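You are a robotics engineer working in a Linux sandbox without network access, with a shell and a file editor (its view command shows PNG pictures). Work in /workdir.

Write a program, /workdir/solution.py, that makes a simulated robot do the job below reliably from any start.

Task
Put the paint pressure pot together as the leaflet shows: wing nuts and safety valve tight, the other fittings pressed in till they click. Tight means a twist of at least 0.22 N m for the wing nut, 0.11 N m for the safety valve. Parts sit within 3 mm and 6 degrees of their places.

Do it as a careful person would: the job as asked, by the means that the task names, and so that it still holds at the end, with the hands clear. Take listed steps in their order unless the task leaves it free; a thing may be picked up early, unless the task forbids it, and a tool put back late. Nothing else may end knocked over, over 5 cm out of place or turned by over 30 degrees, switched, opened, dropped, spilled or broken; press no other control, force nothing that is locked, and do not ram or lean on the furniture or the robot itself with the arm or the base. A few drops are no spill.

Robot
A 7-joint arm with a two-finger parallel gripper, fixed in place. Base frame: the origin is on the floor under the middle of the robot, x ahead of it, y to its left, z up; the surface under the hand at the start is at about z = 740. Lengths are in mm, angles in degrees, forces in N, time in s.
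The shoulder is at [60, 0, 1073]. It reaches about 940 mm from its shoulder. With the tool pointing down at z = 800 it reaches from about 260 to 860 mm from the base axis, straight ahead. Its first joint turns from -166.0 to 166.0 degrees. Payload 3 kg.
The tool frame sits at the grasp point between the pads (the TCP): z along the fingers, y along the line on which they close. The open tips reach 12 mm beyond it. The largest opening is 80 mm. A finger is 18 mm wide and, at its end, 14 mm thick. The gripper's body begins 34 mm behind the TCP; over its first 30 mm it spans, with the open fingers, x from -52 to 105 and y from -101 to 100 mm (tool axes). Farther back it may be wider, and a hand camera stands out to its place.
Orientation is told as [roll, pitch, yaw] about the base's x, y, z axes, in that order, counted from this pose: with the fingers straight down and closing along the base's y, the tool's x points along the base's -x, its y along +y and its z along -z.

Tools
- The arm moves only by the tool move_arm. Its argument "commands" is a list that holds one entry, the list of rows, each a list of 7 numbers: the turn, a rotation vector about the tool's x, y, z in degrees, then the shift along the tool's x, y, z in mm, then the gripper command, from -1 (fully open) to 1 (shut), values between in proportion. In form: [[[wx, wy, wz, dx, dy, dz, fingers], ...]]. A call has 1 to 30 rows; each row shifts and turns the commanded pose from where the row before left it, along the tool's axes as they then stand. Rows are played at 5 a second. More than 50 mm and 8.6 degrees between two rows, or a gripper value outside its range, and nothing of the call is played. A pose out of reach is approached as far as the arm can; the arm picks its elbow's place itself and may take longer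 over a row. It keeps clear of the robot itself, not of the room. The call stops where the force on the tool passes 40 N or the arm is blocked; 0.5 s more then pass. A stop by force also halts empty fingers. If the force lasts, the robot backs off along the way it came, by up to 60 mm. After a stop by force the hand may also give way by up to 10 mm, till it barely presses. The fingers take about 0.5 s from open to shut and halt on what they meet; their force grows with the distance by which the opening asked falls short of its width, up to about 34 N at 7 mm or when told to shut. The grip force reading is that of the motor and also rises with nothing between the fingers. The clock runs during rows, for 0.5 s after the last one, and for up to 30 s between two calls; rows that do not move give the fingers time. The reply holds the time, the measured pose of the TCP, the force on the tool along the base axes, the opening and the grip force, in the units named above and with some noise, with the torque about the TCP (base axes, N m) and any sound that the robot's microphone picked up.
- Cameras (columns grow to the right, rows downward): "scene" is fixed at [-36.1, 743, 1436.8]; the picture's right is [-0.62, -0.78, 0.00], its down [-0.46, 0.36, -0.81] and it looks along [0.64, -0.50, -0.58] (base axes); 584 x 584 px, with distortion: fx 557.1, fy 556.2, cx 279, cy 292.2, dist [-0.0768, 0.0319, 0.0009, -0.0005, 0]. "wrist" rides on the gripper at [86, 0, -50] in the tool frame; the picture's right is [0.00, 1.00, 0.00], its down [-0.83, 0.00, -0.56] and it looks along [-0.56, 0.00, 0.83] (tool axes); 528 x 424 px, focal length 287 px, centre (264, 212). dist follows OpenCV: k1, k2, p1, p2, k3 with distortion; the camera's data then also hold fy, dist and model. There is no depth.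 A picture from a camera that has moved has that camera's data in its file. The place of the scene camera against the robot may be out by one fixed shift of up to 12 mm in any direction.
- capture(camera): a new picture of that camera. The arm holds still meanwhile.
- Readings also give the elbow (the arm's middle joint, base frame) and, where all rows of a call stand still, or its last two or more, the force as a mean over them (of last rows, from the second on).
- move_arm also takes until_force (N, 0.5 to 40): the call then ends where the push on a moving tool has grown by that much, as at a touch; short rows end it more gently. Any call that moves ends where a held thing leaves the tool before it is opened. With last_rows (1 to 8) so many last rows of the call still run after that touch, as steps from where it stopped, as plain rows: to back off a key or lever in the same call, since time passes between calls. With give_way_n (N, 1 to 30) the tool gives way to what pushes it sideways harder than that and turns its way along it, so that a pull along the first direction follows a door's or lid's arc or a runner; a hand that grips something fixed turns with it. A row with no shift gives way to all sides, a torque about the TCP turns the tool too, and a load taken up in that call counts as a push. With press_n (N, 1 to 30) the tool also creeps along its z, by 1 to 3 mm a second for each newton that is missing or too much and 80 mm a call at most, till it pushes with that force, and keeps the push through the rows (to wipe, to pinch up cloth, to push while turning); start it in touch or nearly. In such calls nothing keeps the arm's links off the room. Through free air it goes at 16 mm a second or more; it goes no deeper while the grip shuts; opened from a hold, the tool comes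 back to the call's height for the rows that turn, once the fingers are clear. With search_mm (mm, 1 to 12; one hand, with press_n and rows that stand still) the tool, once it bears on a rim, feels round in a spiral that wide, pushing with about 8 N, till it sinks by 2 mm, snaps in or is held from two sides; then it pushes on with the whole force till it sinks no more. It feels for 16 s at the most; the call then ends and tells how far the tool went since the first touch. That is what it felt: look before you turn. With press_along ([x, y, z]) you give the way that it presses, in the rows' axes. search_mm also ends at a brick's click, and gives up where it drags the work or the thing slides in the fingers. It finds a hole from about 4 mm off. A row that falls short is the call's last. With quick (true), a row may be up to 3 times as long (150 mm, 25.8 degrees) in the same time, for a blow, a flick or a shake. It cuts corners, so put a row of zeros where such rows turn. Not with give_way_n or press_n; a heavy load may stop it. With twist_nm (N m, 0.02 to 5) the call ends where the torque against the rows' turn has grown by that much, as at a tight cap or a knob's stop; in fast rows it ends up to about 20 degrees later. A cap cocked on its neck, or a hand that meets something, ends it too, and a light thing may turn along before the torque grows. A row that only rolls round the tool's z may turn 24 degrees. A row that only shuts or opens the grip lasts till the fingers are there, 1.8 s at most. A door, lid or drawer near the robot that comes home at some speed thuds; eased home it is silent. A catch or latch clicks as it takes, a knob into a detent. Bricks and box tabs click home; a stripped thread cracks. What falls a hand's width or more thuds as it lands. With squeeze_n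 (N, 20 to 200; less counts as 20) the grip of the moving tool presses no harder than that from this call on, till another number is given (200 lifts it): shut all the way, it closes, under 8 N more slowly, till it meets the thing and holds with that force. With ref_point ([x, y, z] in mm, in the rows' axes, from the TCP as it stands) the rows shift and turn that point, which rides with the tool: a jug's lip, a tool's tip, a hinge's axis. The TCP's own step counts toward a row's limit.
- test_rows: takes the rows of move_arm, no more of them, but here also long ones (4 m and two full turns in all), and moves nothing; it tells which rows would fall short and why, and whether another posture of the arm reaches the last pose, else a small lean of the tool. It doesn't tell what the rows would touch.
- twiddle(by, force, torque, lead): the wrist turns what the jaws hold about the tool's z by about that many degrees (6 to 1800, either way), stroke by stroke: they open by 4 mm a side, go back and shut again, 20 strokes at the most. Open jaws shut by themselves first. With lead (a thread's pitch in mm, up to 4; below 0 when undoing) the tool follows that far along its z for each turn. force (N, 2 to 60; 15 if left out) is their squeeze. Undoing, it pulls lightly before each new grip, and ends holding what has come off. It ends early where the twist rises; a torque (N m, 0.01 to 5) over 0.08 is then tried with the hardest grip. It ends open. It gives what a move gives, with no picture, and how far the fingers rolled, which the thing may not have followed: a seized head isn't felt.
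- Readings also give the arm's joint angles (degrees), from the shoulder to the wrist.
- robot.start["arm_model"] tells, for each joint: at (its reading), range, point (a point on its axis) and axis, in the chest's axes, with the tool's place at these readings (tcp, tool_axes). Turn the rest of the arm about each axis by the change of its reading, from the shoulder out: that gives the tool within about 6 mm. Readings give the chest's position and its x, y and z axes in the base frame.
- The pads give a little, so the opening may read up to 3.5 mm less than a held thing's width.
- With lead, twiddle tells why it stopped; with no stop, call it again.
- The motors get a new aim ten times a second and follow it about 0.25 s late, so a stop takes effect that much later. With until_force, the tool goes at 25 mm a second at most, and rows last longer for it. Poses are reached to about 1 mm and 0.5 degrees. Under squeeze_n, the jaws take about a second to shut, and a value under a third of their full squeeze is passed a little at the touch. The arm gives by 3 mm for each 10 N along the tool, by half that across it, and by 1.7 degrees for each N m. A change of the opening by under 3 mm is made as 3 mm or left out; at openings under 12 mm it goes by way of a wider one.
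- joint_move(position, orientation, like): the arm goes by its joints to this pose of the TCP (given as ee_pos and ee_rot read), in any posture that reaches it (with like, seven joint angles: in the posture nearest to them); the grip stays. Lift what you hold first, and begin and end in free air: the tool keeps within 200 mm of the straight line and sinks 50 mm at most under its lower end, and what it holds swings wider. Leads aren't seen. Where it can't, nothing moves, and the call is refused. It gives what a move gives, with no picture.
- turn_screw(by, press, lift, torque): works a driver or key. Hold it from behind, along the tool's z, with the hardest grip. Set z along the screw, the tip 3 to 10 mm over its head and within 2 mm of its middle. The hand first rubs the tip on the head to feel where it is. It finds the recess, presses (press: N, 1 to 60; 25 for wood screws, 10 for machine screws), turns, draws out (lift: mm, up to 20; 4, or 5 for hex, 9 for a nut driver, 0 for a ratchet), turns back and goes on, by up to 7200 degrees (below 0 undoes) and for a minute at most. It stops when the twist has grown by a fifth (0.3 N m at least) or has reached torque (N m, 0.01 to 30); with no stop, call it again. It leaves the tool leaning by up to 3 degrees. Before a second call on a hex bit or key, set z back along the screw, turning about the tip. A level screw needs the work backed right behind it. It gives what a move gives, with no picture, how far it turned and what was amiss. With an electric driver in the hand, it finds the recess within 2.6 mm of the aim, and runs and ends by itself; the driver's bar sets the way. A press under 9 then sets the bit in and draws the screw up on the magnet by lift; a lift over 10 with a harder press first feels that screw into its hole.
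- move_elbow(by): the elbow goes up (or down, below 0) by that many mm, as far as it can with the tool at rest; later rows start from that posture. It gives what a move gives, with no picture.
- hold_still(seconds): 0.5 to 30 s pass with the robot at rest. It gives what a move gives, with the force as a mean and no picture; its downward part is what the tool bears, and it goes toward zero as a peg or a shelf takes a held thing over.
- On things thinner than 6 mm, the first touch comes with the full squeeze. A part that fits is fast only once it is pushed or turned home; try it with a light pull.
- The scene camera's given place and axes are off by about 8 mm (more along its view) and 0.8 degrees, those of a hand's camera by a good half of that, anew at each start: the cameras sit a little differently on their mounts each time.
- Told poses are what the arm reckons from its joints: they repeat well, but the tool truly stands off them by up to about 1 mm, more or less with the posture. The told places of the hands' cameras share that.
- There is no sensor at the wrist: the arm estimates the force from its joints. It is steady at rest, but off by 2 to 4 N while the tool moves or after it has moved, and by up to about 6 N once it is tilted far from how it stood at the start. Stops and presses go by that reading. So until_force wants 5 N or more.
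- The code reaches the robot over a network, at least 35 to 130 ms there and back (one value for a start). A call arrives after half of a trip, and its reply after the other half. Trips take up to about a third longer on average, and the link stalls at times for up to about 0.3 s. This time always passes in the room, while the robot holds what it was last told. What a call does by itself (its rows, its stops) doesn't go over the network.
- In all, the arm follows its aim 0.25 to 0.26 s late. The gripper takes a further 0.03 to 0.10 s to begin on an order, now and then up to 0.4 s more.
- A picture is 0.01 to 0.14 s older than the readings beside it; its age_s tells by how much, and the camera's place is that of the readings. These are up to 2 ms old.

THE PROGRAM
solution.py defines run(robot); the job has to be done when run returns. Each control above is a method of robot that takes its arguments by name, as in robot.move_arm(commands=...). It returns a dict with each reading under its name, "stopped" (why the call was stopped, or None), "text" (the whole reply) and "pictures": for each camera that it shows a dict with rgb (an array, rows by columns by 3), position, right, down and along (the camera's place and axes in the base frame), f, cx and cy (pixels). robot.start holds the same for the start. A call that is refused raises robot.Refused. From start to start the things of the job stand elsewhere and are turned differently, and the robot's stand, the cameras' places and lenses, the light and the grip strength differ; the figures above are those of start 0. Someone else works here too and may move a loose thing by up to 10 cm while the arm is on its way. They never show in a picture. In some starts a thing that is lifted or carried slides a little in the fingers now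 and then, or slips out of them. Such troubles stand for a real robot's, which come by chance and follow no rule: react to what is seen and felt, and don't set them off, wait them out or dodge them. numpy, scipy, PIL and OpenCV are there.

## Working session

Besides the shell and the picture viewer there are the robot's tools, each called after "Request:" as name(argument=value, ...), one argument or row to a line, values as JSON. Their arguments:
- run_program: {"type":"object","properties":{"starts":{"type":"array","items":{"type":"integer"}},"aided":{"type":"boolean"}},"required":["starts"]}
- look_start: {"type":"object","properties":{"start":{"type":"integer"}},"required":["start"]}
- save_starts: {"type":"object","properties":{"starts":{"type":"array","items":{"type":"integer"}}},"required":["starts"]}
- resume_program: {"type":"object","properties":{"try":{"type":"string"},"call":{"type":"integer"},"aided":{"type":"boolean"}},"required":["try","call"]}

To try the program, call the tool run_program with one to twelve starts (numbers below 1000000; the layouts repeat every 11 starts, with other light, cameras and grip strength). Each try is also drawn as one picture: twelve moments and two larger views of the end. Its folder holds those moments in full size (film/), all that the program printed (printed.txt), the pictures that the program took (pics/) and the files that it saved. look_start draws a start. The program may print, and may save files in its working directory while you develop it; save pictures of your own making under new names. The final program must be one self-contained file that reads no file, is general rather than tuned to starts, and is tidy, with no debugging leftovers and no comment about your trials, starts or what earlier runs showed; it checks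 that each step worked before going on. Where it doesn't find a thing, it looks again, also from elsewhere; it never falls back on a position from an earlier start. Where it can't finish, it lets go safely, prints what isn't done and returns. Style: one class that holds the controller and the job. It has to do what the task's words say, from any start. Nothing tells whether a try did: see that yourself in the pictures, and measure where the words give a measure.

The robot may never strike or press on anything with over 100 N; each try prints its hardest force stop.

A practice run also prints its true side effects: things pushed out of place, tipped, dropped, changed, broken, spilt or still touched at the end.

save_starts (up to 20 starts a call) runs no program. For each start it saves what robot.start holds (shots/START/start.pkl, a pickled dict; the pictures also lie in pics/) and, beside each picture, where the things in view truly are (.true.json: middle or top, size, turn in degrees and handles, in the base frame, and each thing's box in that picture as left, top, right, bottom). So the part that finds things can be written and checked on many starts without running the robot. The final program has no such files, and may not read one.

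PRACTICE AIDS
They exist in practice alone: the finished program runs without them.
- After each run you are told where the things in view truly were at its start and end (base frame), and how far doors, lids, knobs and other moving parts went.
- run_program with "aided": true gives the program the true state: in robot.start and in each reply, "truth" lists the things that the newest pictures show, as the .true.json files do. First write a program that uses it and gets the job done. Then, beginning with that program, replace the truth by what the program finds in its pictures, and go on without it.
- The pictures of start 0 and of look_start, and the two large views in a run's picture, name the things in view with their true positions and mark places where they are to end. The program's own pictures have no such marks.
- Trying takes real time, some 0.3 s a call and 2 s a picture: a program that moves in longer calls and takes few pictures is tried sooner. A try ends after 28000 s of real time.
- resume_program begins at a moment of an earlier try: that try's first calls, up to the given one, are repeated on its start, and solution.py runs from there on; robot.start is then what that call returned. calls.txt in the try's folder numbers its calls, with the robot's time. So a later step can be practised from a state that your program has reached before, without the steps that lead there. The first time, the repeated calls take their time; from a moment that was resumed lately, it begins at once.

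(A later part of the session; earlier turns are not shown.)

Request:
run_program(
  starts=[132,133,134,135,136,137,138,139,140,141,142],
)

```text
start 132: the program ran to its end; ended at 1931 s after 830 calls; force stops 2, the hardest at 40 N; side effects: pp gauge on the floor; picture: runs/048_start132/film.png
truly, at the start (base frame, mm): pot liner middle [776.0, -227.0, 813.0], turned 46.0 degrees; lid gasket middle [746.0, -55.0, 766.0], turned -90.0 degrees; pot lid middle [721.0, 385.0, 782.0], turned -90.0 degrees; wing nut middle [496.0, 533.0, 760.0], turned -108.0 degrees; wing nut middle [507.0, 453.0, 760.0], turned -92.0 degrees; wing nut middle [572.0, 449.0, 760.0], turned 73.0 degrees; wing nut middle [482.0, 608.0, 748.0], turned 17.0 degrees; pickup tube middle [556.0, -25.0, 837.0], turned -90.0 degrees; air regulator middle [556.0, -90.0, 789.0], turned -90.0 degrees; regulator knob middle [635.0, -45.0, 763.0], turned 84.0 degrees; pressure gauge middle [493.0, -212.0, 773.0], turned -177.0 degrees; safety valve middle [556.0, -225.0, 785.0], turned -90.0 degrees; pressure pot middle [706.0, 145.0, 831.0], turned -90.0 degrees; paint pot board middle [671.0, 145.0, 776.0], turned -90.0 degrees
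truly, at the end (base frame, mm): pot lid middle [707.0, 144.0, 905.0], turned -92.0 degrees; wing nut middle [646.0, 87.0, 904.0], turned -158.0 degrees; wing nut middle [763.0, 84.0, 904.0], turned -155.0 degrees; wing nut middle [649.0, 205.0, 904.0], turned -159.0 degrees; wing nut middle [767.0, 201.0, 904.0], turned 19.0 degrees; pickup tube middle [708.0, 190.0, 856.0], turned -70.0 degrees; air regulator middle [556.0, -90.0, 789.0], turned -90.0 degrees; regulator knob middle [635.0, -45.0, 763.0], turned 84.0 degrees; safety valve middle [657.0, 146.0, 919.0], turned -42.0 degrees
Trouble: the nut slipped out of the fingers
Trouble: the nut slipped out of the fingers
Trouble: the tube doesn't go in
Trouble: the gauge slipped out of the fingers
Trouble: the gauge is never where it seemed to be
Trouble: the fingers missed the gauge
Trouble: the gauge is never where it seemed to be
Trouble: the fingers missed the gauge
Trouble: the arm was stopped: stopped in row 23: the force on the tool passed its limit at 40 N (the readings are from after the stop); the commanded pose is now the measured one
Trouble: the arm was stopped: stopped in row 2: the force on the tool passed its limit at 40 N (the readings are from after the stop); the commanded pose is now the measured one
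Not done: gauge, regulator, knob.

start 133: the program ran to its end; ended at 1666 s after 730 calls; force stops 1, the hardest at 40 N; side effects: none; picture: runs/048_start133/film.png
truly, at the start (base frame, mm): pot liner middle [704.0, -323.0, 813.0], turned -51.0 degrees; lid gasket middle [746.0, -105.0, 766.0], turned -90.0 degrees; pot lid middle [721.0, 335.0, 782.0], turned -90.0 degrees; wing nut middle [637.0, 459.0, 760.0], turned 15.0 degrees; wing nut middle [587.0, 400.0, 760.0], turned 95.0 degrees; wing nut middle [576.0, 355.0, 760.0], turned 10.0 degrees; wing nut middle [545.0, 167.0, 760.0], turned -14.0 degrees; pickup tube middle [556.0, -75.0, 837.0], turned -90.0 degrees; air regulator middle [556.0, -140.0, 789.0], turned -90.0 degrees; regulator knob middle [477.0, 59.0, 758.0], turned -180.0 degrees; pressure gauge middle [497.0, -148.0, 773.0], turned 61.0 degrees; safety valve middle [556.0, -275.0, 785.0], turned -90.0 degrees
truly, at the end (base frame, mm): pot lid middle [706.0, 94.0, 905.0], turned -90.0 degrees; wing nut middle [647.0, 154.0, 904.0], turned -160.0 degrees; wing nut middle [765.0, 37.0, 904.0], turned 31.0 degrees; wing nut middle [647.0, 36.0, 904.0], turned -171.0 degrees; wing nut middle [764.0, 154.0, 904.0], turned -166.0 degrees; pickup tube middle [706.0, 140.0, 856.0], turned -50.0 degrees; air regulator middle [706.0, 94.0, 940.0], turned -100.0 degrees; regulator knob middle [706.0, 94.0, 971.0], turned 54.0 degrees; pressure gauge middle [706.0, 44.0, 918.0], turned 111.0 degrees; safety valve middle [656.0, 94.0, 919.0], turned -40.0 degrees; pressure pot middle [706.0, 95.0, 831.0], turned -90.0 degrees; paint pot board middle [671.0, 95.0, 776.0], turned -90.0 degrees
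Trouble: the nut is never where it seemed to be
Trouble: the fingers missed the nut
The pot is put together.

start 134: the program ran to its end; ended at 1121 s after 661 calls; force stops 0; side effects: none; picture: runs/048_start134/film.png
truly, at the start (base frame, mm): pot liner middle [778.0, -345.0, 813.0], turned -48.0 degrees; lid gasket middle [796.0, -155.0, 766.0], turned -90.0 degrees; pot lid middle [771.0, 285.0, 782.0], turned -90.0 degrees; wing nut middle [547.0, 423.0, 760.0], turned -126.0 degrees; wing nut middle [558.0, 339.0, 760.0], turned 68.0 degrees; wing nut middle [633.0, 383.0, 760.0], turned 101.0 degrees; wing nut middle [536.0, 503.0, 750.0], turned 115.0 degrees; pickup tube middle [606.0, -125.0, 837.0], turned -90.0 degrees; air regulator middle [606.0, -190.0, 789.0], turned -90.0 degrees; regulator knob middle [543.0, 151.0, 763.0], turned 174.0 degrees; pressure gauge middle [573.0, -64.0, 773.0], turned -153.0 degrees; safety valve middle [606.0, -325.0, 785.0], turned -90.0 degrees
truly, at the end (base frame, mm): pot lid middle [756.0, 45.0, 905.0], turned -91.0 degrees; wing nut middle [814.0, -14.0, 904.0], turned 15.0 degrees; wing nut middle [696.0, -13.0, 904.0], turned 16.0 degrees; wing nut middle [698.0, 104.0, 904.0], turned 5.0 degrees; wing nut middle [815.0, 103.0, 904.0], turned 15.0 degrees; pickup tube middle [757.0, 91.0, 856.0], turned -81.0 degrees; air regulator middle [756.0, 45.0, 940.0], turned -100.0 degrees; regulator knob middle [756.0, 45.0, 971.0], turned 163.0 degrees; pressure gauge middle [755.0, -5.0, 918.0], turned 176.0 degrees; safety valve middle [706.0, 45.0, 919.0], turned -41.0 degrees; pressure pot middle [756.0, 45.0, 831.0], turned -91.0 degrees; paint pot board middle [721.0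, 45.0, 776.0], turned -90.0 degrees
The pot is put together.

start 135: the program ran to its end; ended at 1302 s after 641 calls; force stops 0; side effects: none; picture: runs/048_start135/film.png
truly, at the start (base frame, mm): pot liner middle [783.0, -254.0, 813.0], turned 149.0 degrees; lid gasket middle [746.0, -55.0, 766.0], turned -90.0 degrees; pot lid middle [721.0, 385.0, 782.0], turned -90.0 degrees; wing nut middle [538.0, 501.0, 760.0], turned -105.0 degrees; wing nut middle [596.0, 537.0, 760.0], turned 95.0 degrees; wing nut middle [575.0, 414.0, 760.0], turned 118.0 degrees; wing nut middle [500.0, 251.0, 760.0], turned 16.0 degrees; pickup tube middle [556.0, -25.0, 837.0], turned -90.0 degrees; air regulator middle [556.0, -90.0, 789.0], turned -90.0 degrees; regulator knob middle [565.0, 357.0, 763.0], turned -62.0 degrees; pressure gauge middle [483.0, -171.0, 761.0], turned -109.0 degrees; safety valve middle [556.0, -225.0, 785.0], turned -90.0 degrees; pressure pot middle [706.0, 145.0, 831.0], turned -90.0 degrees
truly, at the end (base frame, mm): pot lid middle [706.0, 145.0, 905.0], turned -90.0 degrees; wing nut middle [647.0, 87.0, 904.0], turned 15.0 degrees; wing nut middle [648.0, 204.0, 904.0], turned 26.0 degrees; wing nut middle [764.0, 86.0, 904.0], turned 31.0 degrees; wing nut middle [765.0, 203.0, 904.0], turned 31.0 degrees; pickup tube middle [706.0, 191.0, 856.0], turned -34.0 degrees; air regulator middle [706.0, 145.0, 940.0], turned -90.0 degrees; regulator knob middle [706.0, 145.0, 971.0], turned -82.0 degrees; pressure gauge middle [706.0, 95.0, 918.0], turned -88.0 degrees; safety valve middle [656.0, 145.0, 919.0], turned -89.0 degrees; pressure pot middle [706.0, 145.0, 831.0], turned -90.0 degrees; paint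 pot board middle [671.0, 145.0, 776.0], turned -90.0 degrees; leaflet middle [1032.0, 339.0, 873.0], turned -91.0 degrees
Trouble: the gasket slipped out of the fingers
Trouble: the valve slipped out of the fingers
The pot is put together.

start 136: the program ran to its end; ended at 1381 s after 646 calls; force stops 1, the hardest at 40 N; side effects: none; picture: runs/048_start136/film.png
truly, at the start (base frame, mm): pot liner middle [849.0, -303.0, 813.0], turned 78.0 degrees; lid gasket middle [796.0, -55.0, 766.0], turned -90.0 degrees; pot lid middle [771.0, 385.0, 782.0], turned -90.0 degrees; wing nut middle [645.0, 534.0, 760.0], turned -61.0 degrees; wing nut middle [555.0, 485.0, 760.0], turned -165.0 degrees; wing nut middle [628.0, 438.0, 760.0], turned 35.0 degrees; wing nut middle [568.0, 76.0, 760.0], turned -83.0 degrees; pickup tube middle [606.0, -25.0, 837.0], turned -90.0 degrees; air regulator middle [606.0, -90.0, 789.0], turned -90.0 degrees; regulator knob middle [546.0, 345.0, 763.0], turned 51.0 degrees; pressure gauge middle [696.0, -264.0, 773.0], turned 149.0 degrees; safety valve middle [606.0, -225.0, 785.0], turned -90.0 degrees
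truly, at the end (base frame, mm): pot lid middle [757.0, 145.0, 905.0], turned -91.0 degrees; wing nut middle [814.0, 86.0, 904.0], turned 29.0 degrees; wing nut middle [697.0, 87.0, 904.0], turned -162.0 degrees; wing nut middle [698.0, 205.0, 904.0], turned -177.0 degrees; wing nut middle [816.0, 203.0, 904.0], turned 40.0 degrees; pickup tube middle [757.0, 191.0, 856.0], turned -71.0 degrees; air regulator middle [757.0, 145.0, 940.0], turned -91.0 degrees; regulator knob middle [757.0, 145.0, 971.0], turned 12.0 degrees; pressure gauge middle [756.0, 95.0, 918.0], turned 167.0 degrees; safety valve middle [707.0, 146.0, 919.0], turned -47.0 degrees; pressure pot middle [756.0, 145.0, 831.0], turned -91.0 degrees; paint pot board middle [721.0, 145.0, 776.0], turned -90.0 degrees
Trouble: the gasket slipped out of the fingers
Trouble: the nut slipped out of the fingers
Trouble: the nut slipped out of the fingers
The pot is put together.

start 137: the program ran to its end; ended at 1877 s after 792 calls; force stops 0; side effects: none; picture: runs/048_start137/film.png
truly, at the start (base frame, mm): pot liner middle [796.0, 401.0, 813.0], turned -52.0 degrees; lid gasket middle [602.0, 453.0, 766.0], turned -45.0 degrees; pot lid middle [273.0, 747.0, 782.0], turned -45.0 degrees; wing nut middle [100.0, 796.0, 760.0], turned -106.0 degrees; wing nut middle [69.0, 714.0, 760.0], turned 62.0 degrees; wing nut middle [113.0, 622.0, 760.0], turned -43.0 degrees; wing nut middle [272.0, 445.0, 760.0], turned -6.0 degrees; pickup tube middle [446.0, 340.0, 837.0], turned -45.0 degrees; air regulator middle [492.0, 294.0, 789.0], turned -45.0 degrees; regulator knob middle [467.0, 238.0, 763.0], turned 122.0 degrees; pressure gauge middle [692.0, 176.0, 761.0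], turned -128.0 degrees; safety valve middle [588.0, 199.0, 785.0], turned -45.0 degrees; pressure pot middle [432.0, 566.0, 831.0], turned -45.0 degrees; paint pot board middle [407.0, 542.0, 776.0], turned -45.0 degrees
truly, at the end (base frame, mm): pot lid middle [433.0, 566.0, 905.0], turned -44.0 degrees; wing nut middle [432.0, 484.0, 904.0], turned 65.0 degrees; wing nut middle [349.0, 567.0, 904.0], turned 71.0 degrees; wing nut middle [432.0, 650.0, 904.0], turned -117.0 degrees; wing nut middle [515.0, 567.0, 904.0], turned 70.0 degrees; pickup tube middle [400.0, 599.0, 856.0], turned -14.0 degrees; air regulator middle [433.0, 566.0, 940.0], turned -44.0 degrees; regulator knob middle [433.0, 566.0, 971.0], turned 168.0 degrees; pressure gauge middle [468.0, 531.0, 918.0], turned -92.0 degrees; safety valve middle [397.0, 531.0, 919.0], turned -25.0 degrees; pressure pot middle [432.0, 567.0, 831.0], turned -45.0 degrees; paint pot board middle [407.0, 542.0, 776.0], turned -45.0 degrees; leaflet middle [562.0, 906.0, 873.0], turned -45.0 degrees
Trouble: the nut slipped out of the fingers
Trouble: the nut slipped out of the fingers
Trouble: the nut slipped out of the fingers
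The pot is put together.

start 138: the program ran to its end; ended at 1088 s after 579 calls; force stops 0; side effects: none; picture: runs/048_start138/film.png
truly, at the start (base frame, mm): pot liner middle [782.0, -279.0, 813.0], turned -11.0 degrees; lid gasket middle [746.0, -105.0, 766.0], turned -90.0 degrees; pot lid middle [721.0, 335.0, 782.0], turned -90.0 degrees; wing nut middle [600.0, 478.0, 760.0], turned 160.0 degrees; wing nut middle [529.0, 516.0, 760.0], turned -10.0 degrees; wing nut middle [536.0, 345.0, 763.0], turned 0.0 degrees; wing nut middle [492.0, 249.0, 760.0], turned 179.0 degrees; pickup tube middle [556.0, -75.0, 837.0], turned -90.0 degrees; air regulator middle [556.0, -140.0, 789.0], turned -90.0 degrees; regulator knob middle [503.0, 175.0, 763.0], turned -88.0 degrees; pressure gauge middle [538.0, 16.0, 773.0], turned 90.0 degrees; safety valve middle [556.0, -275.0, 785.0], turned -90.0 degrees; pressure pot middle [706.0, 95.0, 831.0], turned -90.0 degrees; paint pot board middle [671.0, 95.0, 776.0], turned -90.0 degrees
truly, at the end (base frame, mm): pot lid middle [706.0, 95.0, 905.0], turned -91.0 degrees; wing nut middle [647.0, 37.0, 904.0], turned 18.0 degrees; wing nut middle [764.0, 35.0, 904.0], turned -154.0 degrees; wing nut middle [648.0, 154.0, 904.0], turned 14.0 degrees; wing nut middle [766.0, 153.0, 904.0], turned -163.0 degrees; pickup tube middle [707.0, 141.0, 856.0], turned -81.0 degrees; air regulator middle [706.0, 95.0, 940.0], turned -101.0 degrees; regulator knob middle [706.0, 95.0, 971.0], turned -99.0 degrees; pressure gauge middle [705.0, 45.0, 918.0], turned 90.0 degrees; safety valve middle [656.0, 95.0, 919.0], turned -41.0 degrees; pressure pot middle [706.0, 95.0, 831.0], turned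 -91.0 degrees; paint pot board middle [671.0, 95.0, 776.0], turned -90.0 degrees; leaflet middle [1006.0, 316.0, 873.0], turned -95.0 degrees
The pot is put together.

start 139: the program ran to its end; ended at 1389 s after 792 calls; force stops 1, the hardest at 40 N; side effects: none; picture: runs/048_start139/film.png
truly, at the start (base frame, mm): pot liner middle [760.0, -343.0, 813.0], turned 28.0 degrees; lid gasket middle [696.0, -105.0, 766.0], turned -90.0 degrees; pot lid middle [671.0, 335.0, 782.0], turned -90.0 degrees; wing nut middle [464.0, 465.0, 760.0], turned -76.0 degrees; wing nut middle [578.0, 503.0, 760.0], turned -94.0 degrees; wing nut middle [539.0, 481.0, 760.0], turned 99.0 degrees; wing nut middle [432.0, 54.0, 749.0], turned 103.0 degrees; pickup tube middle [506.0, -75.0, 837.0], turned -90.0 degrees; air regulator middle [506.0, -140.0, 789.0], turned -90.0 degrees; regulator knob middle [522.0, 243.0, 763.0], turned -98.0 degrees; pressure gauge middle [572.0, -79.0, 773.0], turned -167.0 degrees; safety valve middle [506.0, -275.0, 785.0], turned -90.0 degrees; pressure pot middle [656.0, 95.0, 831.0], turned -90.0 degrees; paint pot board middle [621.0, 95.0, 776.0], turned -90.0 degrees
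truly, at the end (base frame, mm): pot lid middle [657.0, 95.0, 905.0], turned -92.0 degrees; wing nut middle [598.0, 154.0, 904.0], turned -177.0 degrees; wing nut middle [714.0, 35.0, 904.0], turned 29.0 degrees; wing nut middle [597.0, 37.0, 904.0], turned -161.0 degrees; wing nut middle [716.0, 152.0, 904.0], turned -151.0 degrees; pickup tube middle [658.0, 141.0, 856.0], turned -44.0 degrees; air regulator middle [657.0, 95.0, 940.0], turned -92.0 degrees; regulator knob middle [657.0, 95.0, 971.0], turned -127.0 degrees; pressure gauge middle [655.0, 45.0, 918.0], turned -149.0 degrees; safety valve middle [607.0, 96.0, 919.0], turned -42.0 degrees; pressure pot middle [656.0, 95.0, 831.0], turned -91.0 degrees; paint pot board middle [621.0, 95.0, 776.0], turned -90.0 degrees
Trouble: the nut slipped out of the fingers
Trouble: the fingers missed the nut
Trouble: the nut slipped out of the fingers
Trouble: the tube doesn't go in
The pot is put together.

start 140: the program ran to its end; ended at 1397 s after 700 calls; force stops 0; side effects: none; picture: runs/048_start140/film.png
truly, at the start (base frame, mm): pot liner middle [728.0, 199.0, 810.0], turned 2.0 degrees; lid gasket middle [531.0, 383.0, 766.0], turned -45.0 degrees; pot lid middle [202.0, 676.0, 782.0], turned -45.0 degrees; wing nut middle [90.0, 778.0, 760.0], turned 18.0 degrees; wing nut middle [-20.0, 613.0, 760.0], turned -31.0 degrees; wing nut middle [1.0, 710.0, 760.0], turned -39.0 degrees; wing nut middle [319.0, 324.0, 760.0], turned 171.0 degrees; pickup tube middle [375.0, 269.0, 837.0], turned -45.0 degrees; air regulator middle [421.0, 223.0, 789.0], turned -45.0 degrees; regulator knob middle [94.0, 479.0, 763.0], turned 165.0 degrees; pressure gauge middle [330.0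, 208.0, 761.0], turned -38.0 degrees; safety valve middle [517.0, 128.0, 785.0], turned -45.0 degrees
truly, at the end (base frame, mm): pot lid middle [362.0, 496.0, 905.0], turned -46.0 degrees; wing nut middle [279.0, 497.0, 904.0], turned 50.0 degrees; wing nut middle [361.0, 413.0, 904.0], turned 60.0 degrees; wing nut middle [445.0, 495.0, 904.0], turned -112.0 degrees; wing nut middle [363.0, 579.0, 904.0], turned 73.0 degrees; pickup tube middle [330.0, 529.0, 856.0], turned -25.0 degrees; air regulator middle [362.0, 496.0, 940.0], turned -45.0 degrees; regulator knob middle [362.0, 496.0, 971.0], turned 179.0 degrees; pressure gauge middle [397.0, 461.0, 918.0], turned -4.0 degrees; safety valve middle [326.0, 461.0, 919.0], turned 5.0 degrees; pressure pot middle [362.0, 496.0, 831.0], turned -46.0 degrees; paint pot board middle [337.0, 471.0, 776.0], turned -45.0 degrees; leaflet middle [473.0, 856.0, 873.0], turned -41.0 degrees
Trouble: the nut slipped out of the fingers
Trouble: the nut slipped out of the fingers
Trouble: the nut slipped out of the fingers
The pot is put together.

start 141: the program ran to its end; ended at 1174 s after 574 calls; force stops 1, the hardest at 40 N; side effects: none; picture: runs/048_start141/film.png
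truly, at the start (base frame, mm): pot liner middle [686.0, -330.0, 809.0], turned -133.0 degrees; lid gasket middle [696.0, -55.0, 766.0], turned -90.0 degrees; pot lid middle [671.0, 385.0, 782.0], turned -90.0 degrees; wing nut middle [532.0, 417.0, 760.0], turned -100.0 degrees; wing nut middle [546.0, 540.0, 760.0], turned -171.0 degrees; wing nut middle [471.0, 552.0, 760.0], turned -3.0 degrees; wing nut middle [456.0, 293.0, 760.0], turned 86.0 degrees; pickup tube middle [506.0, -25.0, 837.0], turned -90.0 degrees; air regulator middle [506.0, -90.0, 789.0], turned -90.0 degrees; regulator knob middle [533.0, 277.0, 763.0], turned -84.0 degrees; pressure gauge middle [428.0, -38.0, 761.0], turned -65.0 degrees; safety valve middle [506.0, -225.0, 785.0], turned -90.0 degrees; pressure pot middle [656.0, 145.0, 831.0], turned -90.0 degrees; paint pot board middle [621.0, 145.0, 776.0], turned -90.0 degrees
truly, at the end (base frame, mm): pot lid middle [657.0, 144.0, 905.0], turned -90.0 degrees; wing nut middle [715.0, 85.0, 904.0], turned -150.0 degrees; wing nut middle [716.0, 203.0, 904.0], turned 20.0 degrees; wing nut middle [597.0, 86.0, 904.0], turned -164.0 degrees; wing nut middle [598.0, 204.0, 904.0], turned 14.0 degrees; pickup tube middle [657.0, 190.0, 856.0], turned -70.0 degrees; air regulator middle [657.0, 144.0, 940.0], turned -90.0 degrees; regulator knob middle [657.0, 144.0, 971.0], turned -18.0 degrees; pressure gauge middle [657.0, 94.0, 918.0], turned -26.0 degrees; safety valve middle [607.0, 144.0, 919.0], turned -41.0 degrees; pressure pot middle [656.0, 144.0, 831.0], turned -91.0 degrees; paint pot board middle [621.0, 145.0, 776.0], turned -90.0 degrees
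The pot is put together.

start 142: the program ran to its end; ended at 1246 s after 645 calls; force stops 1, the hardest at 40 N; side effects: none; picture: runs/048_start142/film.png
truly, at the start (base frame, mm): pot liner middle [816.0, -305.0, 813.0], turned -109.0 degrees; lid gasket middle [846.0, -105.0, 766.0], turned -90.0 degrees; pot lid middle [821.0, 335.0, 782.0], turned -90.0 degrees; wing nut middle [664.0, 398.0, 760.0], turned 174.0 degrees; wing nut middle [704.0, 458.0, 760.0], turned -3.0 degrees; wing nut middle [634.0, 507.0, 760.0], turned 128.0 degrees; wing nut middle [652.0, 207.0, 760.0], turned 170.0 degrees; pickup tube middle [656.0, -75.0, 837.0], turned -90.0 degrees; air regulator middle [656.0, -140.0, 789.0], turned -90.0 degrees; regulator knob middle [631.0, 61.0, 763.0], turned -24.0 degrees; pressure gauge middle [654.0, -331.0, 773.0], turned -60.0 degrees; safety valve middle [656.0, -275.0, 785.0], turned -90.0 degrees
truly, at the end (base frame, mm): pot lid middle [808.0, 95.0, 905.0], turned -91.0 degrees; wing nut middle [867.0, 152.0, 904.0], turned 12.0 degrees; wing nut middle [749.0, 154.0, 904.0], turned 3.0 degrees; wing nut middle [865.0, 35.0, 904.0], turned 38.0 degrees; wing nut middle [748.0, 37.0, 904.0], turned 21.0 degrees; pickup tube middle [808.0, 141.0, 856.0], turned -60.0 degrees; air regulator middle [808.0, 95.0, 940.0], turned -101.0 degrees; regulator knob middle [808.0, 95.0, 971.0], turned -10.0 degrees; pressure gauge middle [807.0, 45.0, 918.0], turned -33.0 degrees; safety valve middle [758.0, 95.0, 919.0], turned 26.0 degrees; pressure pot middle [807.0, 95.0, 831.0], turned -91.0 degrees; paint pot board middle [771.0, 95.0, 776.0], turned -90.0 degrees; leaflet middle [1123.0,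 255.0, 873.0], turned -93.0 degrees
Trouble: the gasket slipped out of the fingers
The pot is put together.
```

View /workdir/runs/048_start132/film.png

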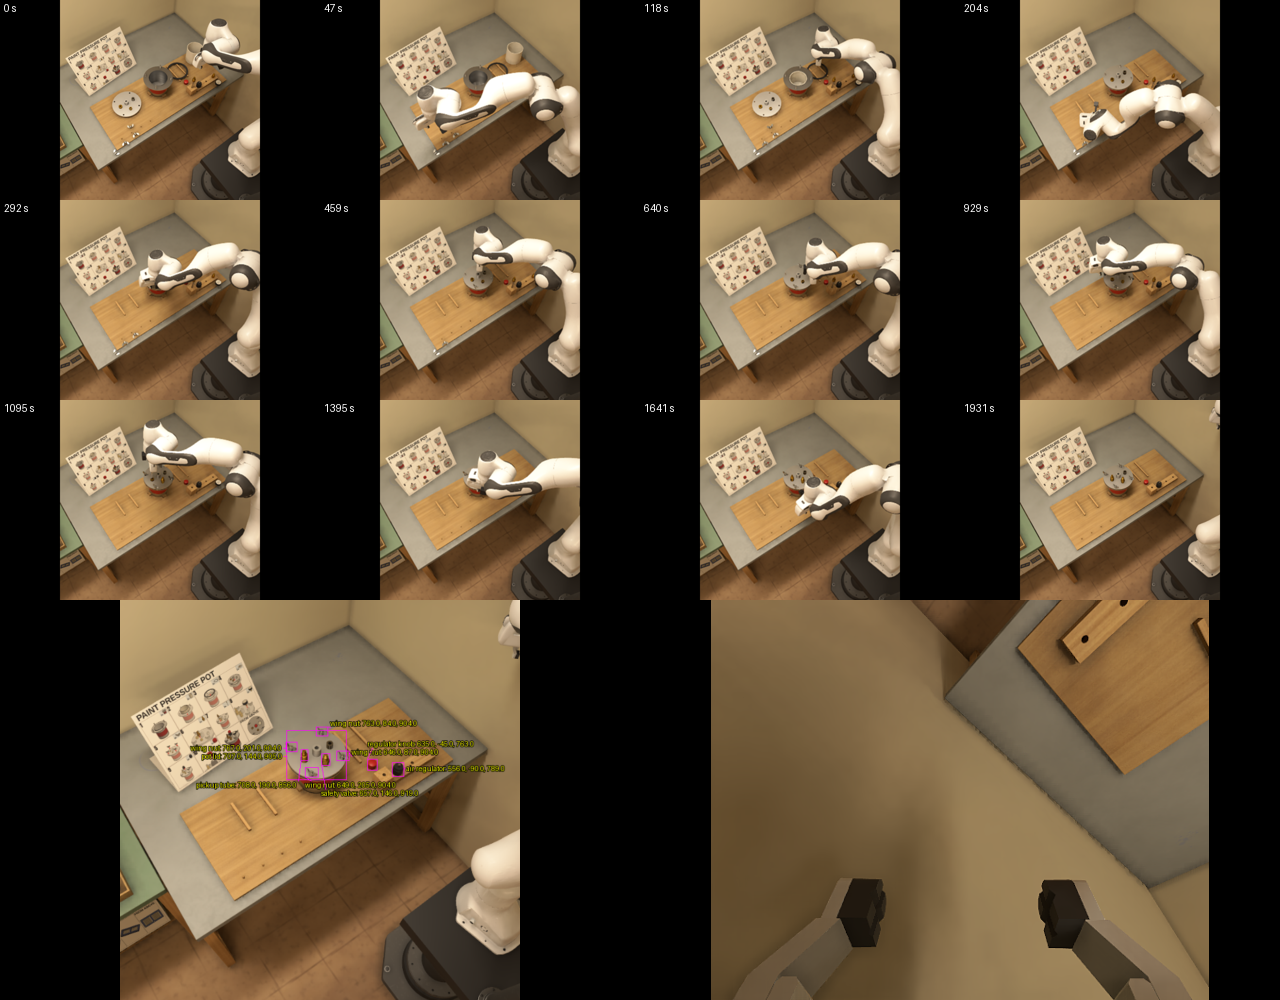

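View /workdir/runs/048_start142/film.png

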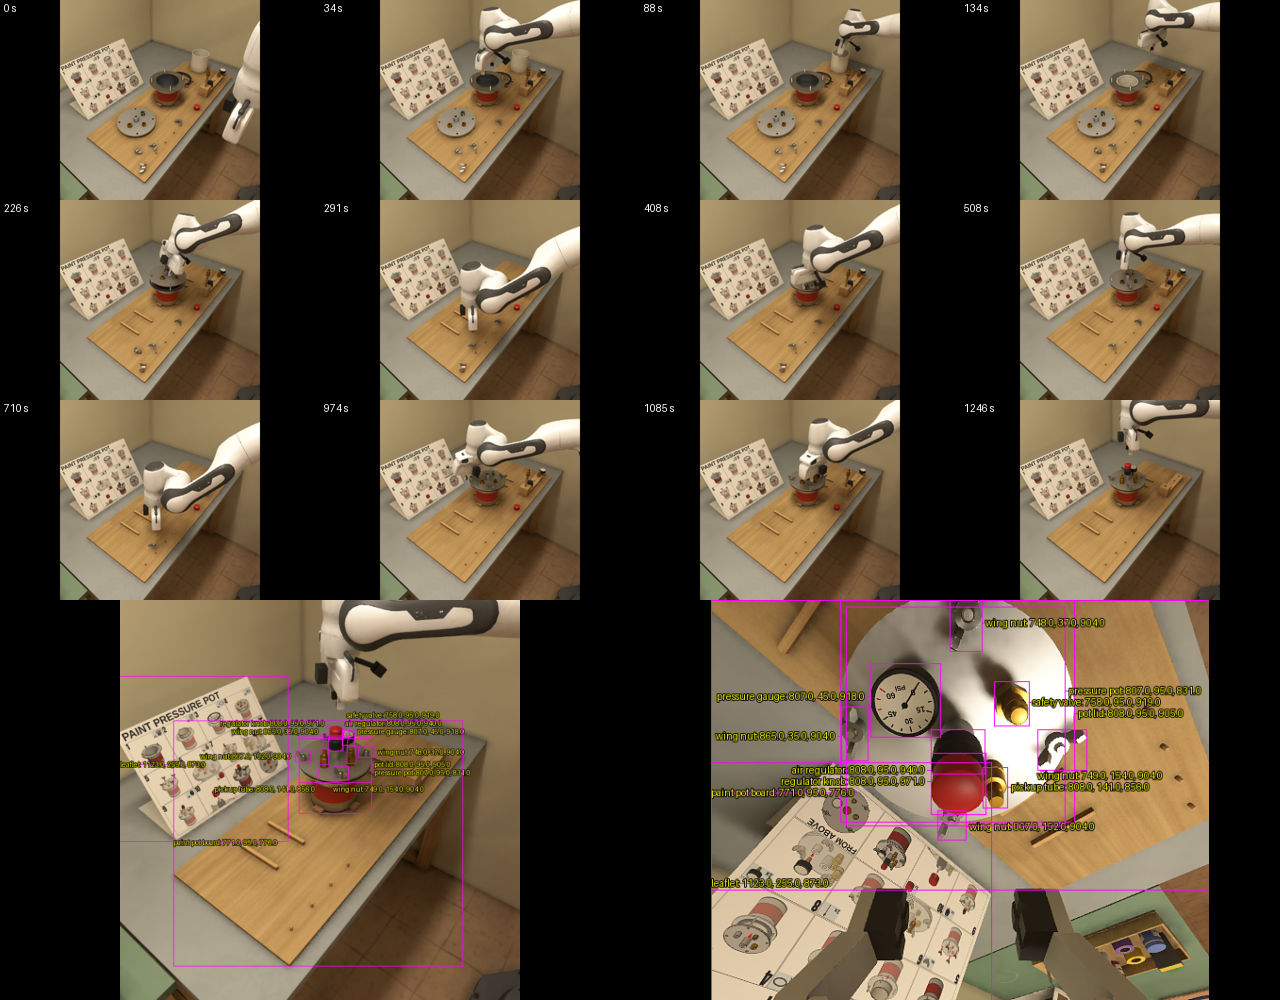

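```bash
cd /workdir && cat t42.py t43.py t46.py cl.py devhooks_cl.py; ls runs/048_start132 runs/048_start132/pics | head -20; ls runs/048_start132/pics | wc -l; tail -n 150 runs/048_start132/calls.txt | cut -c1-200
```

```text
# t42.py RUN first last [step] [cols] [scale]: montage of a run's own wrist pictures (one per burst)
import sys,glob,re,cv2,numpy as np
r,a,b=sys.argv[1],int(sys.argv[2]),int(sys.argv[3]); step=int(sys.argv[4]) if len(sys.argv)>4 else 1
cols=int(sys.argv[5]) if len(sys.argv)>5 else 6; sc=float(sys.argv[6]) if len(sys.argv)>6 else 0.55
C=[l.split() for l in open('runs/'+r+'/calls.txt') if 'capture' in l]
A=sorted(int(re.search(r'/(\d+)_',f.split('pics')[1])[1]) for f in glob.glob('runs/%s/pics/*.png'%r))[2:]
T={n:'c%s %s'%(c[0],c[1]) for n,c in zip(A,C)}
ns=sorted(int(re.search(r'(\d+)_wrist',f)[1]) for f in glob.glob('runs/%s/pics/*_wrist.png'%r))
ns=[n for n in ns if a<=n<=b and n+1 not in ns][::step]
ims=[]
for n in ns:
    im=cv2.resize(cv2.imread('runs/%s/pics/%03d_wrist.png'%(r,n)),None,fx=sc,fy=sc,interpolation=cv2.INTER_AREA)
    cv2.putText(im,'%d %ss'%(n,T.get(n)),(3,14),0,0.5,(0,255,255),1); ims.append(im)
while len(ims)%cols: ims.append(ims[0]*0)
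cv2.imwrite('/tmp/m.png',np.vstack([np.hstack(ims[i:i+cols]) for i in range(0,len(ims),cols)])); print([(n,T.get(n)) for n in ns][:int(__import__('os').environ.get('N',0))])
import cv2,numpy as np,sys
r='runs/%s/pics/'%sys.argv[1]; cols=int(sys.argv[2]); ns=[int(a) for a in sys.argv[3:]]
ims=[cv2.imread(r+'%03d_wrist.png'%n) for n in ns]
for im,n in zip(ims,ns): cv2.putText(im,str(n),(3,16),0,0.6,(0,255,255),1)
while len(ims)%cols: ims.append(ims[0]*0)
cv2.imwrite('/tmp/m.png',np.vstack([np.hstack(ims[i:i+cols]) for i in range(0,len(ims),cols)]))
# t46.py RUN a b : tool poses of a clean run's pictures
import sys,glob,re,json,numpy as np
r,a,b=sys.argv[1],int(sys.argv[2]),int(sys.argv[3])
ns=sorted(int(re.search(r'(\d+)_wrist',f)[1]) for f in glob.glob('runs/%s/pics/*_wrist.png'%r))
for n in [n for n in ns if a<=n<=b and n+1 not in ns]:
    d=json.load(open('runs/%s/pics/%03d_wrist.json'%(r,n))); al,dn=np.array(d['along']),np.array(d['down'])
    z=0.83*al-0.56*dn; x=-0.56*al-0.83*dn; p=np.array(d['position'])-86*x+50*z
    print(n,p.round(),'lean %.0f'%np.degrees(np.arcsin(x[2]/np.linalg.norm(x))),'yaw %.0f'%np.degrees(np.arctan2(-x[1],-x[0])),end=' | ')
"""views of a clean run, with its calibration redone offline"""
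from dv import *
import re,os
exec(compile(''.join(open(f).read() for f in sorted(glob.glob('/workdir/src/[d-f]_*.py'))),'x','exec'))
def pic(r,n,cam='wrist'):
    d=json.load(open('/workdir/runs/%s/pics/%03d_%s.json'%(r,n,cam))); d['rgb']=cv2.imread('/workdir/runs/%s/pics/%03d_%s.png'%(r,n,cam))[...,::-1]; return d
def bursts(r):
    ns=sorted(int(re.search(r'(\d+)_wrist',f)[1]) for f in glob.glob('/workdir/runs/%s/pics/*_wrist.png'%r)); B=[]
    for n in ns[1:]:
        if B and B[-1][-1]==n-1: B[-1].append(n)
        else: B.append([n])
    return B
NOM=np.eye(4); NOM[:3,:3]=np.array([[0,1,0],[-0.829,0,-0.5592],[-0.5592,0,0.829]]).T; NOM[:3,3]=86,0,-50
def cview(s,r,n,opening=52):
    b=next(b for b in bursts(r) if n in b); P=[pic(r,k) for k in b]; v=make_view({**P[-1],'rgb':np.mean([p['rgb'] for p in P],0)})
    v.tool=v.pose@inverse(s.nominal); v.pose=v.tool@s.camera; v.screens=[(fingers(opening-1),v.tool),(PALM[:1],v.tool)]; return v
def job(r):
    f='/tmp/cal_%s.pkl'%r
    s=PotAssembly.__new__(PotAssembly); s.shoulder=np.array([60.,0,1073]); s.surveys=1; s.bare_spots=[]; s.failed_grips=[]; s.held=s.hold=None; s.width=s.opening=80.; s.clicked=False
    s.pot=Record(kind='pot',pose=None); s.parts=[Record(kind=k,pose=None,last_seen=None,hints=[],bare_spots=[],placed=False,done=False,turned=0.,**vars(h)) for k,h in LEAFLET]
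    v0=make_view(pic(r,0)); s.nominal=NOM.copy(); s.nominal[:3,:3]=(frame(yaw=heading(-(v0.pose@inverse(NOM))[:3,0])).T@FINGERS_DOWN*0+np.eye(4))[:3,:3]@NOM[:3,:3]
    s.camera=s.nominal; s.tool=v0.pose@inverse(NOM)
    if os.path.exists(f): s.camera,s.board=pickle.load(open(f,'rb')); s.pot.pose=s.board; return s
    B=iter(bursts(r)); s.look=lambda: cview(s,r,next(B)[0],80); s.move=lambda *a,**k:None
    s.find_board=lambda: find_bench(make_view(pic(r,1,'scene')),s.shoulder)
    s.calibrate(); del s.look,s.move,s.find_board
    pickle.dump((s.camera,s.board),open(f,'wb')); return s
exec(open('/workdir/devhooks0.py').read())
def fresh(spy):
    run_, k, n, stop = open('/workdir/cl.txt').read().split()
    job = Dev.__new__(Dev); job.robot = spy; spy.n = int(n); job.clicked = False; job.note(spy.start)
    job.shoulder = np.array([60., 0, 1073]); job.camera, job.board = pickle.load(open('/workdir/cal_%s.pkl' % run_, 'rb'))
    job.width = job.opening; job.surveys = 0; job.failed_grips = []; job.held = job.hold = None
    job.pot = Record(kind='pot', pose=job.board)
    job.parts = [Record(kind=kind, pose=None, last_seen=None, hints=[], bare_spots=[], placed=False, done=False, turned=0.0, **vars(how)) for kind, how in LEAFLET]
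    for p in job.parts[:int(k)]: p.pose = job.seat_of(p); p.placed = p.done = True
    PotAssembly.persist(job, job.survey)
    for p in job.parts[int(stop):]: p.done = True
    return job
runs/048_start132:
calls.txt
film
film.png
pics
printed.txt
solution.py

runs/048_start132/pics:
000_scene.json
000_scene.png
000_wrist.json
000_wrist.png
001_scene.json
001_scene.png
004_wrist.json
004_wrist.png
005_wrist.json
005_wrist.png
007_wrist.json
642
681 1570.8 s capture
682 1570.9 s capture
683 1574.5 s move_arm
684 1575.7 s move_arm
685 1577.9 s move_arm
686 1579.1 s move_arm
687 1580.2 s move_arm
688 1582.6 s move_arm
689 1584.5 s move_arm
690 1584.5 s capture
691 1584.7 s capture
692 1584.8 s capture
693 1590.2 s move_arm
694 1590.3 s capture
695 1590.4 s capture
696 1594.8 s move_arm
697 1594.9 s capture
698 1595.0 s capture
699 1595.1 s capture
700 1599.1 s move_arm
701 1599.1 s capture
702 1599.2 s capture
703 1608.9 s move_arm
704 1610.3 s move_arm
705 1610.4 s capture
706 1615.1 s move_arm
707 1615.2 s capture
708 1624.9 s move_arm
709 1625.0 s capture
710 1625.1 s capture
711 1625.2 s capture
712 1634.8 s move_arm
713 1634.9 s capture
714 1641.1 s move_arm
715 1647.6 s move_arm
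716 1648.8 s move_arm
717 1648.9 s capture
718 1651.9 s move_arm
719 1652.0 s capture
720 1652.1 s capture
721 1652.2 s capture
722 1655.3 s move_arm
723 1655.4 s capture
724 1655.5 s capture
725 1655.6 s capture
726 1658.3 s move_arm
727 1658.3 s capture
728 1658.5 s capture
729 1658.6 s capture
730 1693.5 s move_arm
731 1693.6 s capture
732 1693.8 s capture
733 1693.8 s capture
734 1699.6 s move_arm
735 1699.7 s capture
736 1699.8 s capture
737 1699.9 s capture
738 1705.5 s move_arm
739 1705.5 s capture
740 1705.6 s capture
741 1705.7 s capture
742 1710.6 s move_arm
743 1710.7 s capture
744 1710.8 s capture
745 1710.9 s capture
746 1715.5 s move_arm
747 1715.5 s capture
748 1715.6 s capture
749 1715.7 s capture
750 1720.6 s move_arm
751 1720.6 s capture
752 1720.8 s capture
753 1720.8 s capture
754 1725.9 s move_arm
755 1726.0 s capture
756 1726.1 s capture
757 1726.2 s capture
758 1735.0 s move_arm
759 1735.1 s capture
760 1737.6 s move_arm
761 1738.8 s move_arm
762 1739.8 s move_arm
763 1742.0 s move_arm
764 1743.2 s move_arm
765 1744.3 s move_arm
766 1746.7 s move_arm
767 1753.1 s move_arm
768 1753.2 s capture
769 1753.3 s capture
770 1753.4 s capture
771 1758.4 s move_arm
772 1758.5 s capture
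773 1758.6 s capture
774 1758.7 s capture
775 1762.5 s move_arm
776 1762.6 s capture
777 1762.7 s capture
778 1762.8 s capture
779 1769.3 s move_arm
780 1769.3 s capture
781 1769.5 s capture
782 1782.2 s move_arm
783 1782.3 s capture
784 1785.0 s move_arm
785 1785.0 s capture
786 1787.7 s move_arm
787 1787.8 s capture
788 1787.9 s capture
789 1790.3 s move_arm
790 1790.4 s capture
791 1790.5 s capture
792 1790.5 s capture
793 1827.0 s move_arm
794 1831.2 s move_arm
795 1831.3 s capture
796 1834.8 s move_arm
797 1834.9 s capture
798 1844.2 s move_arm
799 1845.2 s move_arm
800 1845.3 s capture
801 1845.5 s capture
802 1845.5 s capture
803 1849.4 s move_arm
804 1849.5 s capture
805 1849.6 s capture
806 1849.9 s capture
807 1856.4 s move_arm
808 1856.4 s capture
809 1856.5 s capture
810 1870.9 s move_arm
811 1871.0 s capture
812 1874.0 s move_arm
813 1874.1 s capture
814 1874.2 s capture
815 1874.2 s capture
816 1877.3 s move_arm
817 1877.4 s capture
818 1877.5 s capture
819 1877.6 s capture
820 1880.2 s move_arm
821 1880.3 s capture
822 1880.4 s capture
823 1880.5 s capture
824 1916.9 s move_arm
825 1917.9 s move_arm
826 1918.0 s capture
827 1925.8 s move_arm
828 1928.2 s move_arm
829 1929.1 s move_arm
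830 1930.5 s move_arm
```

```bash
cd /workdir && N=200 python3 t42.py 048_start132 0 9999 1 | tr ')' '\n' | tail -n 110 | tr '\n' ' ' | cut -c1-3500
```

```text
, (332, 'c292 636.5' , (375, 'c332 732.6' , (377, 'c334 742.1' , (397, 'c353 780.7' , (410, 'c365 796.8' , (414, 'c369 801.0' , (418, 'c373 807.5' , (420, 'c375 828.3' , (427, 'c381 837.1' , (429, 'c383 841.9' , (435, 'c389 851.1' , (474, 'c426 945.0' , (476, 'c428 952.0' , (484, 'c436 962.6' , (487, 'c439 967.2' , (512, 'c463 1021.2' , (516, 'c467 1026.1' , (526, 'c476 1035.7' , (530, 'c480 1040.0' , (534, 'c484 1043.0' , (543, 'c493 1052.5' , (550, 'c500 1075.0' , (556, 'c505 1095.5' , (561, 'c510 1101.3' , (565, 'c514 1103.8' , (579, 'c528 1125.3' , (582, 'c531 1131.2' , (592, 'c541 1146.5' , (595, 'c544 1150.5' , (598, 'c546 1156.8' , (603, 'c551 1176.9' , (607, 'c555 1180.0' , (611, 'c559 1183.1' , (614, 'c562 1186.0' , (617, 'c564 1222.7' , (619, 'c566 1228.2' , (623, 'c570 1232.4' , (625, 'c572 1239.0' , (627, 'c574 1252.9' , (631, 'c578 1256.4' , (635, 'c582 1259.8' , (639, 'c586 1262.7' , (643, 'c589 1303.0' , (647, 'c593 1312.8' , (650, 'c596 1318.3' , (654, 'c600 1323.9' , (658, 'c604 1328.0' , (661, 'c607 1334.7' , (663, 'c609 1350.2' , (665, 'c611 1352.9' , (668, 'c614 1355.7' , (672, 'c618 1358.4' , (676, 'c621 1398.5' , (680, 'c625 1409.5' , (682, 'c627 1416.0' , (686, 'c631 1421.1' , (689, 'c634 1429.9' , (693, 'c638 1433.3' , (697, 'c642 1436.7' , (701, 'c646 1439.6' , (705, 'c649 1477.3' , (707, 'c651 1482.8' , (711, 'c655 1486.9' , (713, 'c657 1493.5' , (718, 'c662 1510.8' , (722, 'c666 1513.9' , (726, 'c670 1517.1' , (729, 'c673 1519.9' , (732, 'c675 1555.4' , (736, 'c679 1565.2' , (739, 'c682 1570.9' , (749, 'c692 1584.8' , (752, 'c695 1590.4' , (756, 'c699 1595.1' , (759, 'c702 1599.2' , (762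, 'c705 1610.4' , (764, 'c707 1615.2' , (768, 'c711 1625.2' , (770, 'c713 1634.9' , (775, 'c717 1648.9' , (779, 'c721 1652.2' , (783, 'c725 1655.6' , (787, 'c729 1658.6' , (791, 'c733 1693.8' , (795, 'c737 1699.9' , (799, 'c741 1705.7' , (803, 'c745 1710.9' , (807, 'c749 1715.7' , (811, 'c753 1720.8' , (815, 'c757 1726.2' , (818, 'c759 1735.1' , (829, 'c770 1753.4' , (833, 'c774 1758.7' , (837, 'c778 1762.8' , (840, 'c781 1769.5' , (842, 'c783 1782.3' , (844, 'c785 1785.0' , (847, 'c788 1787.9' , (851, 'c792 1790.5' , (855, 'c795 1831.3' , (857, 'c797 1834.9' , (862, 'c802 1845.5' , (866, 'c806 1849.9' , (869, 'c809 1856.5' , (871, 'c811 1871.0' , (875, 'c815 1874.2' , (879, 'c819 1877.6' , (883, 'c823 1880.5' , (886, 'c826 1918.0' ] 
```

```bash
cd /workdir && python3 t42.py 048_start132 579 660 1 6 0.5; python3 t46.py 048_start132 579 900
```

```text
[]
579 [709. 187. 976.] lean -4 yaw 63 | 582 [ 491. -214.  849.] lean -0 yaw 15 | 592 [ 563. -198. 1010.] lean -0 yaw -22 | 595 [ 584. -250. 1010.] lean -0 yaw 68 | 598 [ 613. -175. 1010.] lean 0 yaw -111 | 603 [ 644. -247. 1030.] lean -0 yaw 90 | 607 [ 646.   13. 1030.] lean -0 yaw 90 | 611 [ 646.  272. 1029.] lean -0 yaw 90 | 614 [ 633.  519. 1030.] lean -0 yaw 90 | 617 [ 480. -274.  834.] lean -0 yaw -0 | 619 [ 461. -254. 1010.] lean -0 yaw -32 | 623 [ 474. -308. 1010.] lean -0 yaw 58 | 625 [ 515. -240. 1010.] lean -0 yaw -122 | 627 [ 535. -246. 1000.] lean -0 yaw -0 | 631 [536.  13. 999.] lean -0 yaw -0 | 635 [ 537.  274. 1000.] lean -0 yaw -0 | 639 [ 538.  533. 1000.] lean -0 yaw -1 | 643 [461.  25. 825.] lean -0 yaw -170 | 647 [463.  22. 821.] lean -0 yaw -0 | 650 [491.  38. 813.] lean 24 yaw 0 | 654 [ 415.   35. 1010.] lean -0 yaw 6 | 658 [ 4.59e+02 -1.00e+00  1.01e+03] lean -0 yaw 96 | 661 [ 451.   77. 1010.] lean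 -0 yaw -84 | 663 [ 745. -247. 1029.] lean -0 yaw -60 | 665 [ 746.   13. 1031.] lean -0 yaw -60 | 668 [ 747.  273. 1030.] lean -0 yaw -60 | 672 [ 671.  474. 1031.] lean -0 yaw -60 | 676 [480. 160. 836.] lean 0 yaw 179 | 680 [490. 142. 826.] lean -0 yaw 0 | 682 [499. 132. 818.] lean 24 yaw -0 | 686 [465. 139. 829.] lean -0 yaw -0 | 689 [ 536. -246. 1000.] lean 0 yaw -0 | 693 [535.  13. 999.] lean -0 yaw -0 | 697 [ 536.  273. 1002.] lean -0 yaw 0 | 701 [ 538.  534. 1000.] lean -0 yaw -0 | 705 [ 460. -265.  824.] lean -0 yaw -1 | 707 [ 441. -245. 1011.] lean -0 yaw -33 | 711 [ 453. -300. 1010.] lean -0 yaw 57 | 713 [ 496. -233. 1010.] lean -0 yaw -123 | 718 [ 645. -247. 1031.] lean -0 yaw 90 | 722 [ 646.   13. 1029.] lean 0 yaw 90 | 726 [ 646.  273. 1030.] lean -0 yaw 90 | 729 [ 631.  520. 1030.] lean -0 yaw 90 | 732 [481. 195. 833.] lean -0 yaw 180 | 736 [471. 180. 822.] lean -0 yaw -1 | 739 [498. 195. 818.] lean 24 yaw 0 | 749 [450. 192. 828.] lean 0 yaw 0 | 752 [484. 177. 824.] lean 40 yaw -1 | 756 [467. 166. 826.] lean -0 yaw -0 | 759 [497. 192. 818.] lean 24 yaw -0 | 762 [490. 195. 824.] lean -0 yaw -180 | 764 [461. 196. 824.] lean -0 yaw 180 | 768 [486. 184. 826.] lean -0 yaw -1 | 770 [486. 210. 828.] lean -0 yaw 180 | 775 [ 536. -247. 1000.] lean -0 yaw -0 | 779 [ 536.   13. 1000.] lean -0 yaw -0 | 783 [ 536.  274. 1002.] lean 0 yaw 0 | 787 [ 539.  534. 1000.] lean -0 yaw -0 | 791 [460.   6. 825.] lean -0 yaw -1 | 795 [489. -19. 841.] lean 11 yaw -0 | 799 [456.   3. 824.] lean 0 yaw -0 | 803 [491. -12. 839.] lean 12 yaw -0 | 807 [456.  -5. 825.] lean -0 yaw -1 | 811 [490. -27. 840.] lean 12 yaw -0 | 815 [458.  -2. 816.] lean -0 yaw -1 | 818 [488. -22. 847.] lean -0 yaw 178 | 829 [502. -22. 825.] lean -0 yaw -0 | 833 [ 462.  -19. 1010.] lean -0 yaw -3 | 837 [ 499.  -62.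 1011.] lean -0 yaw 87 | 840 [ 503.   17. 1009.] lean -0 yaw -93 | 842 [ 745. -247. 1030.] lean 0 yaw -60 | 844 [ 746.   13. 1029.] lean -1 yaw -60 | 847 [ 746.  272. 1031.] lean -0 yaw -60 | 851 [ 671.  474. 1031.] lean -0 yaw -60 | 855 [479.  38. 838.] lean -0 yaw 179 | 857 [485.  26. 834.] lean -0 yaw -170 | 862 [ 460.   24. 1009.] lean -0 yaw 3 | 866 [ 503.  -14. 1010.] lean -0 yaw 94 | 869 [ 498.   65. 1010.] lean -0 yaw -87 | 871 [ 534. -246. 1000.] lean -0 yaw -0 | 875 [535.  14. 999.] lean -0 yaw -0 | 879 [ 536.  273. 1001.] lean -0 yaw -0 | 883 [ 537.  533. 1000.] lean -0 yaw -0 | 886 [ 478. -391.  818.] lean -25 yaw -100 | 
```

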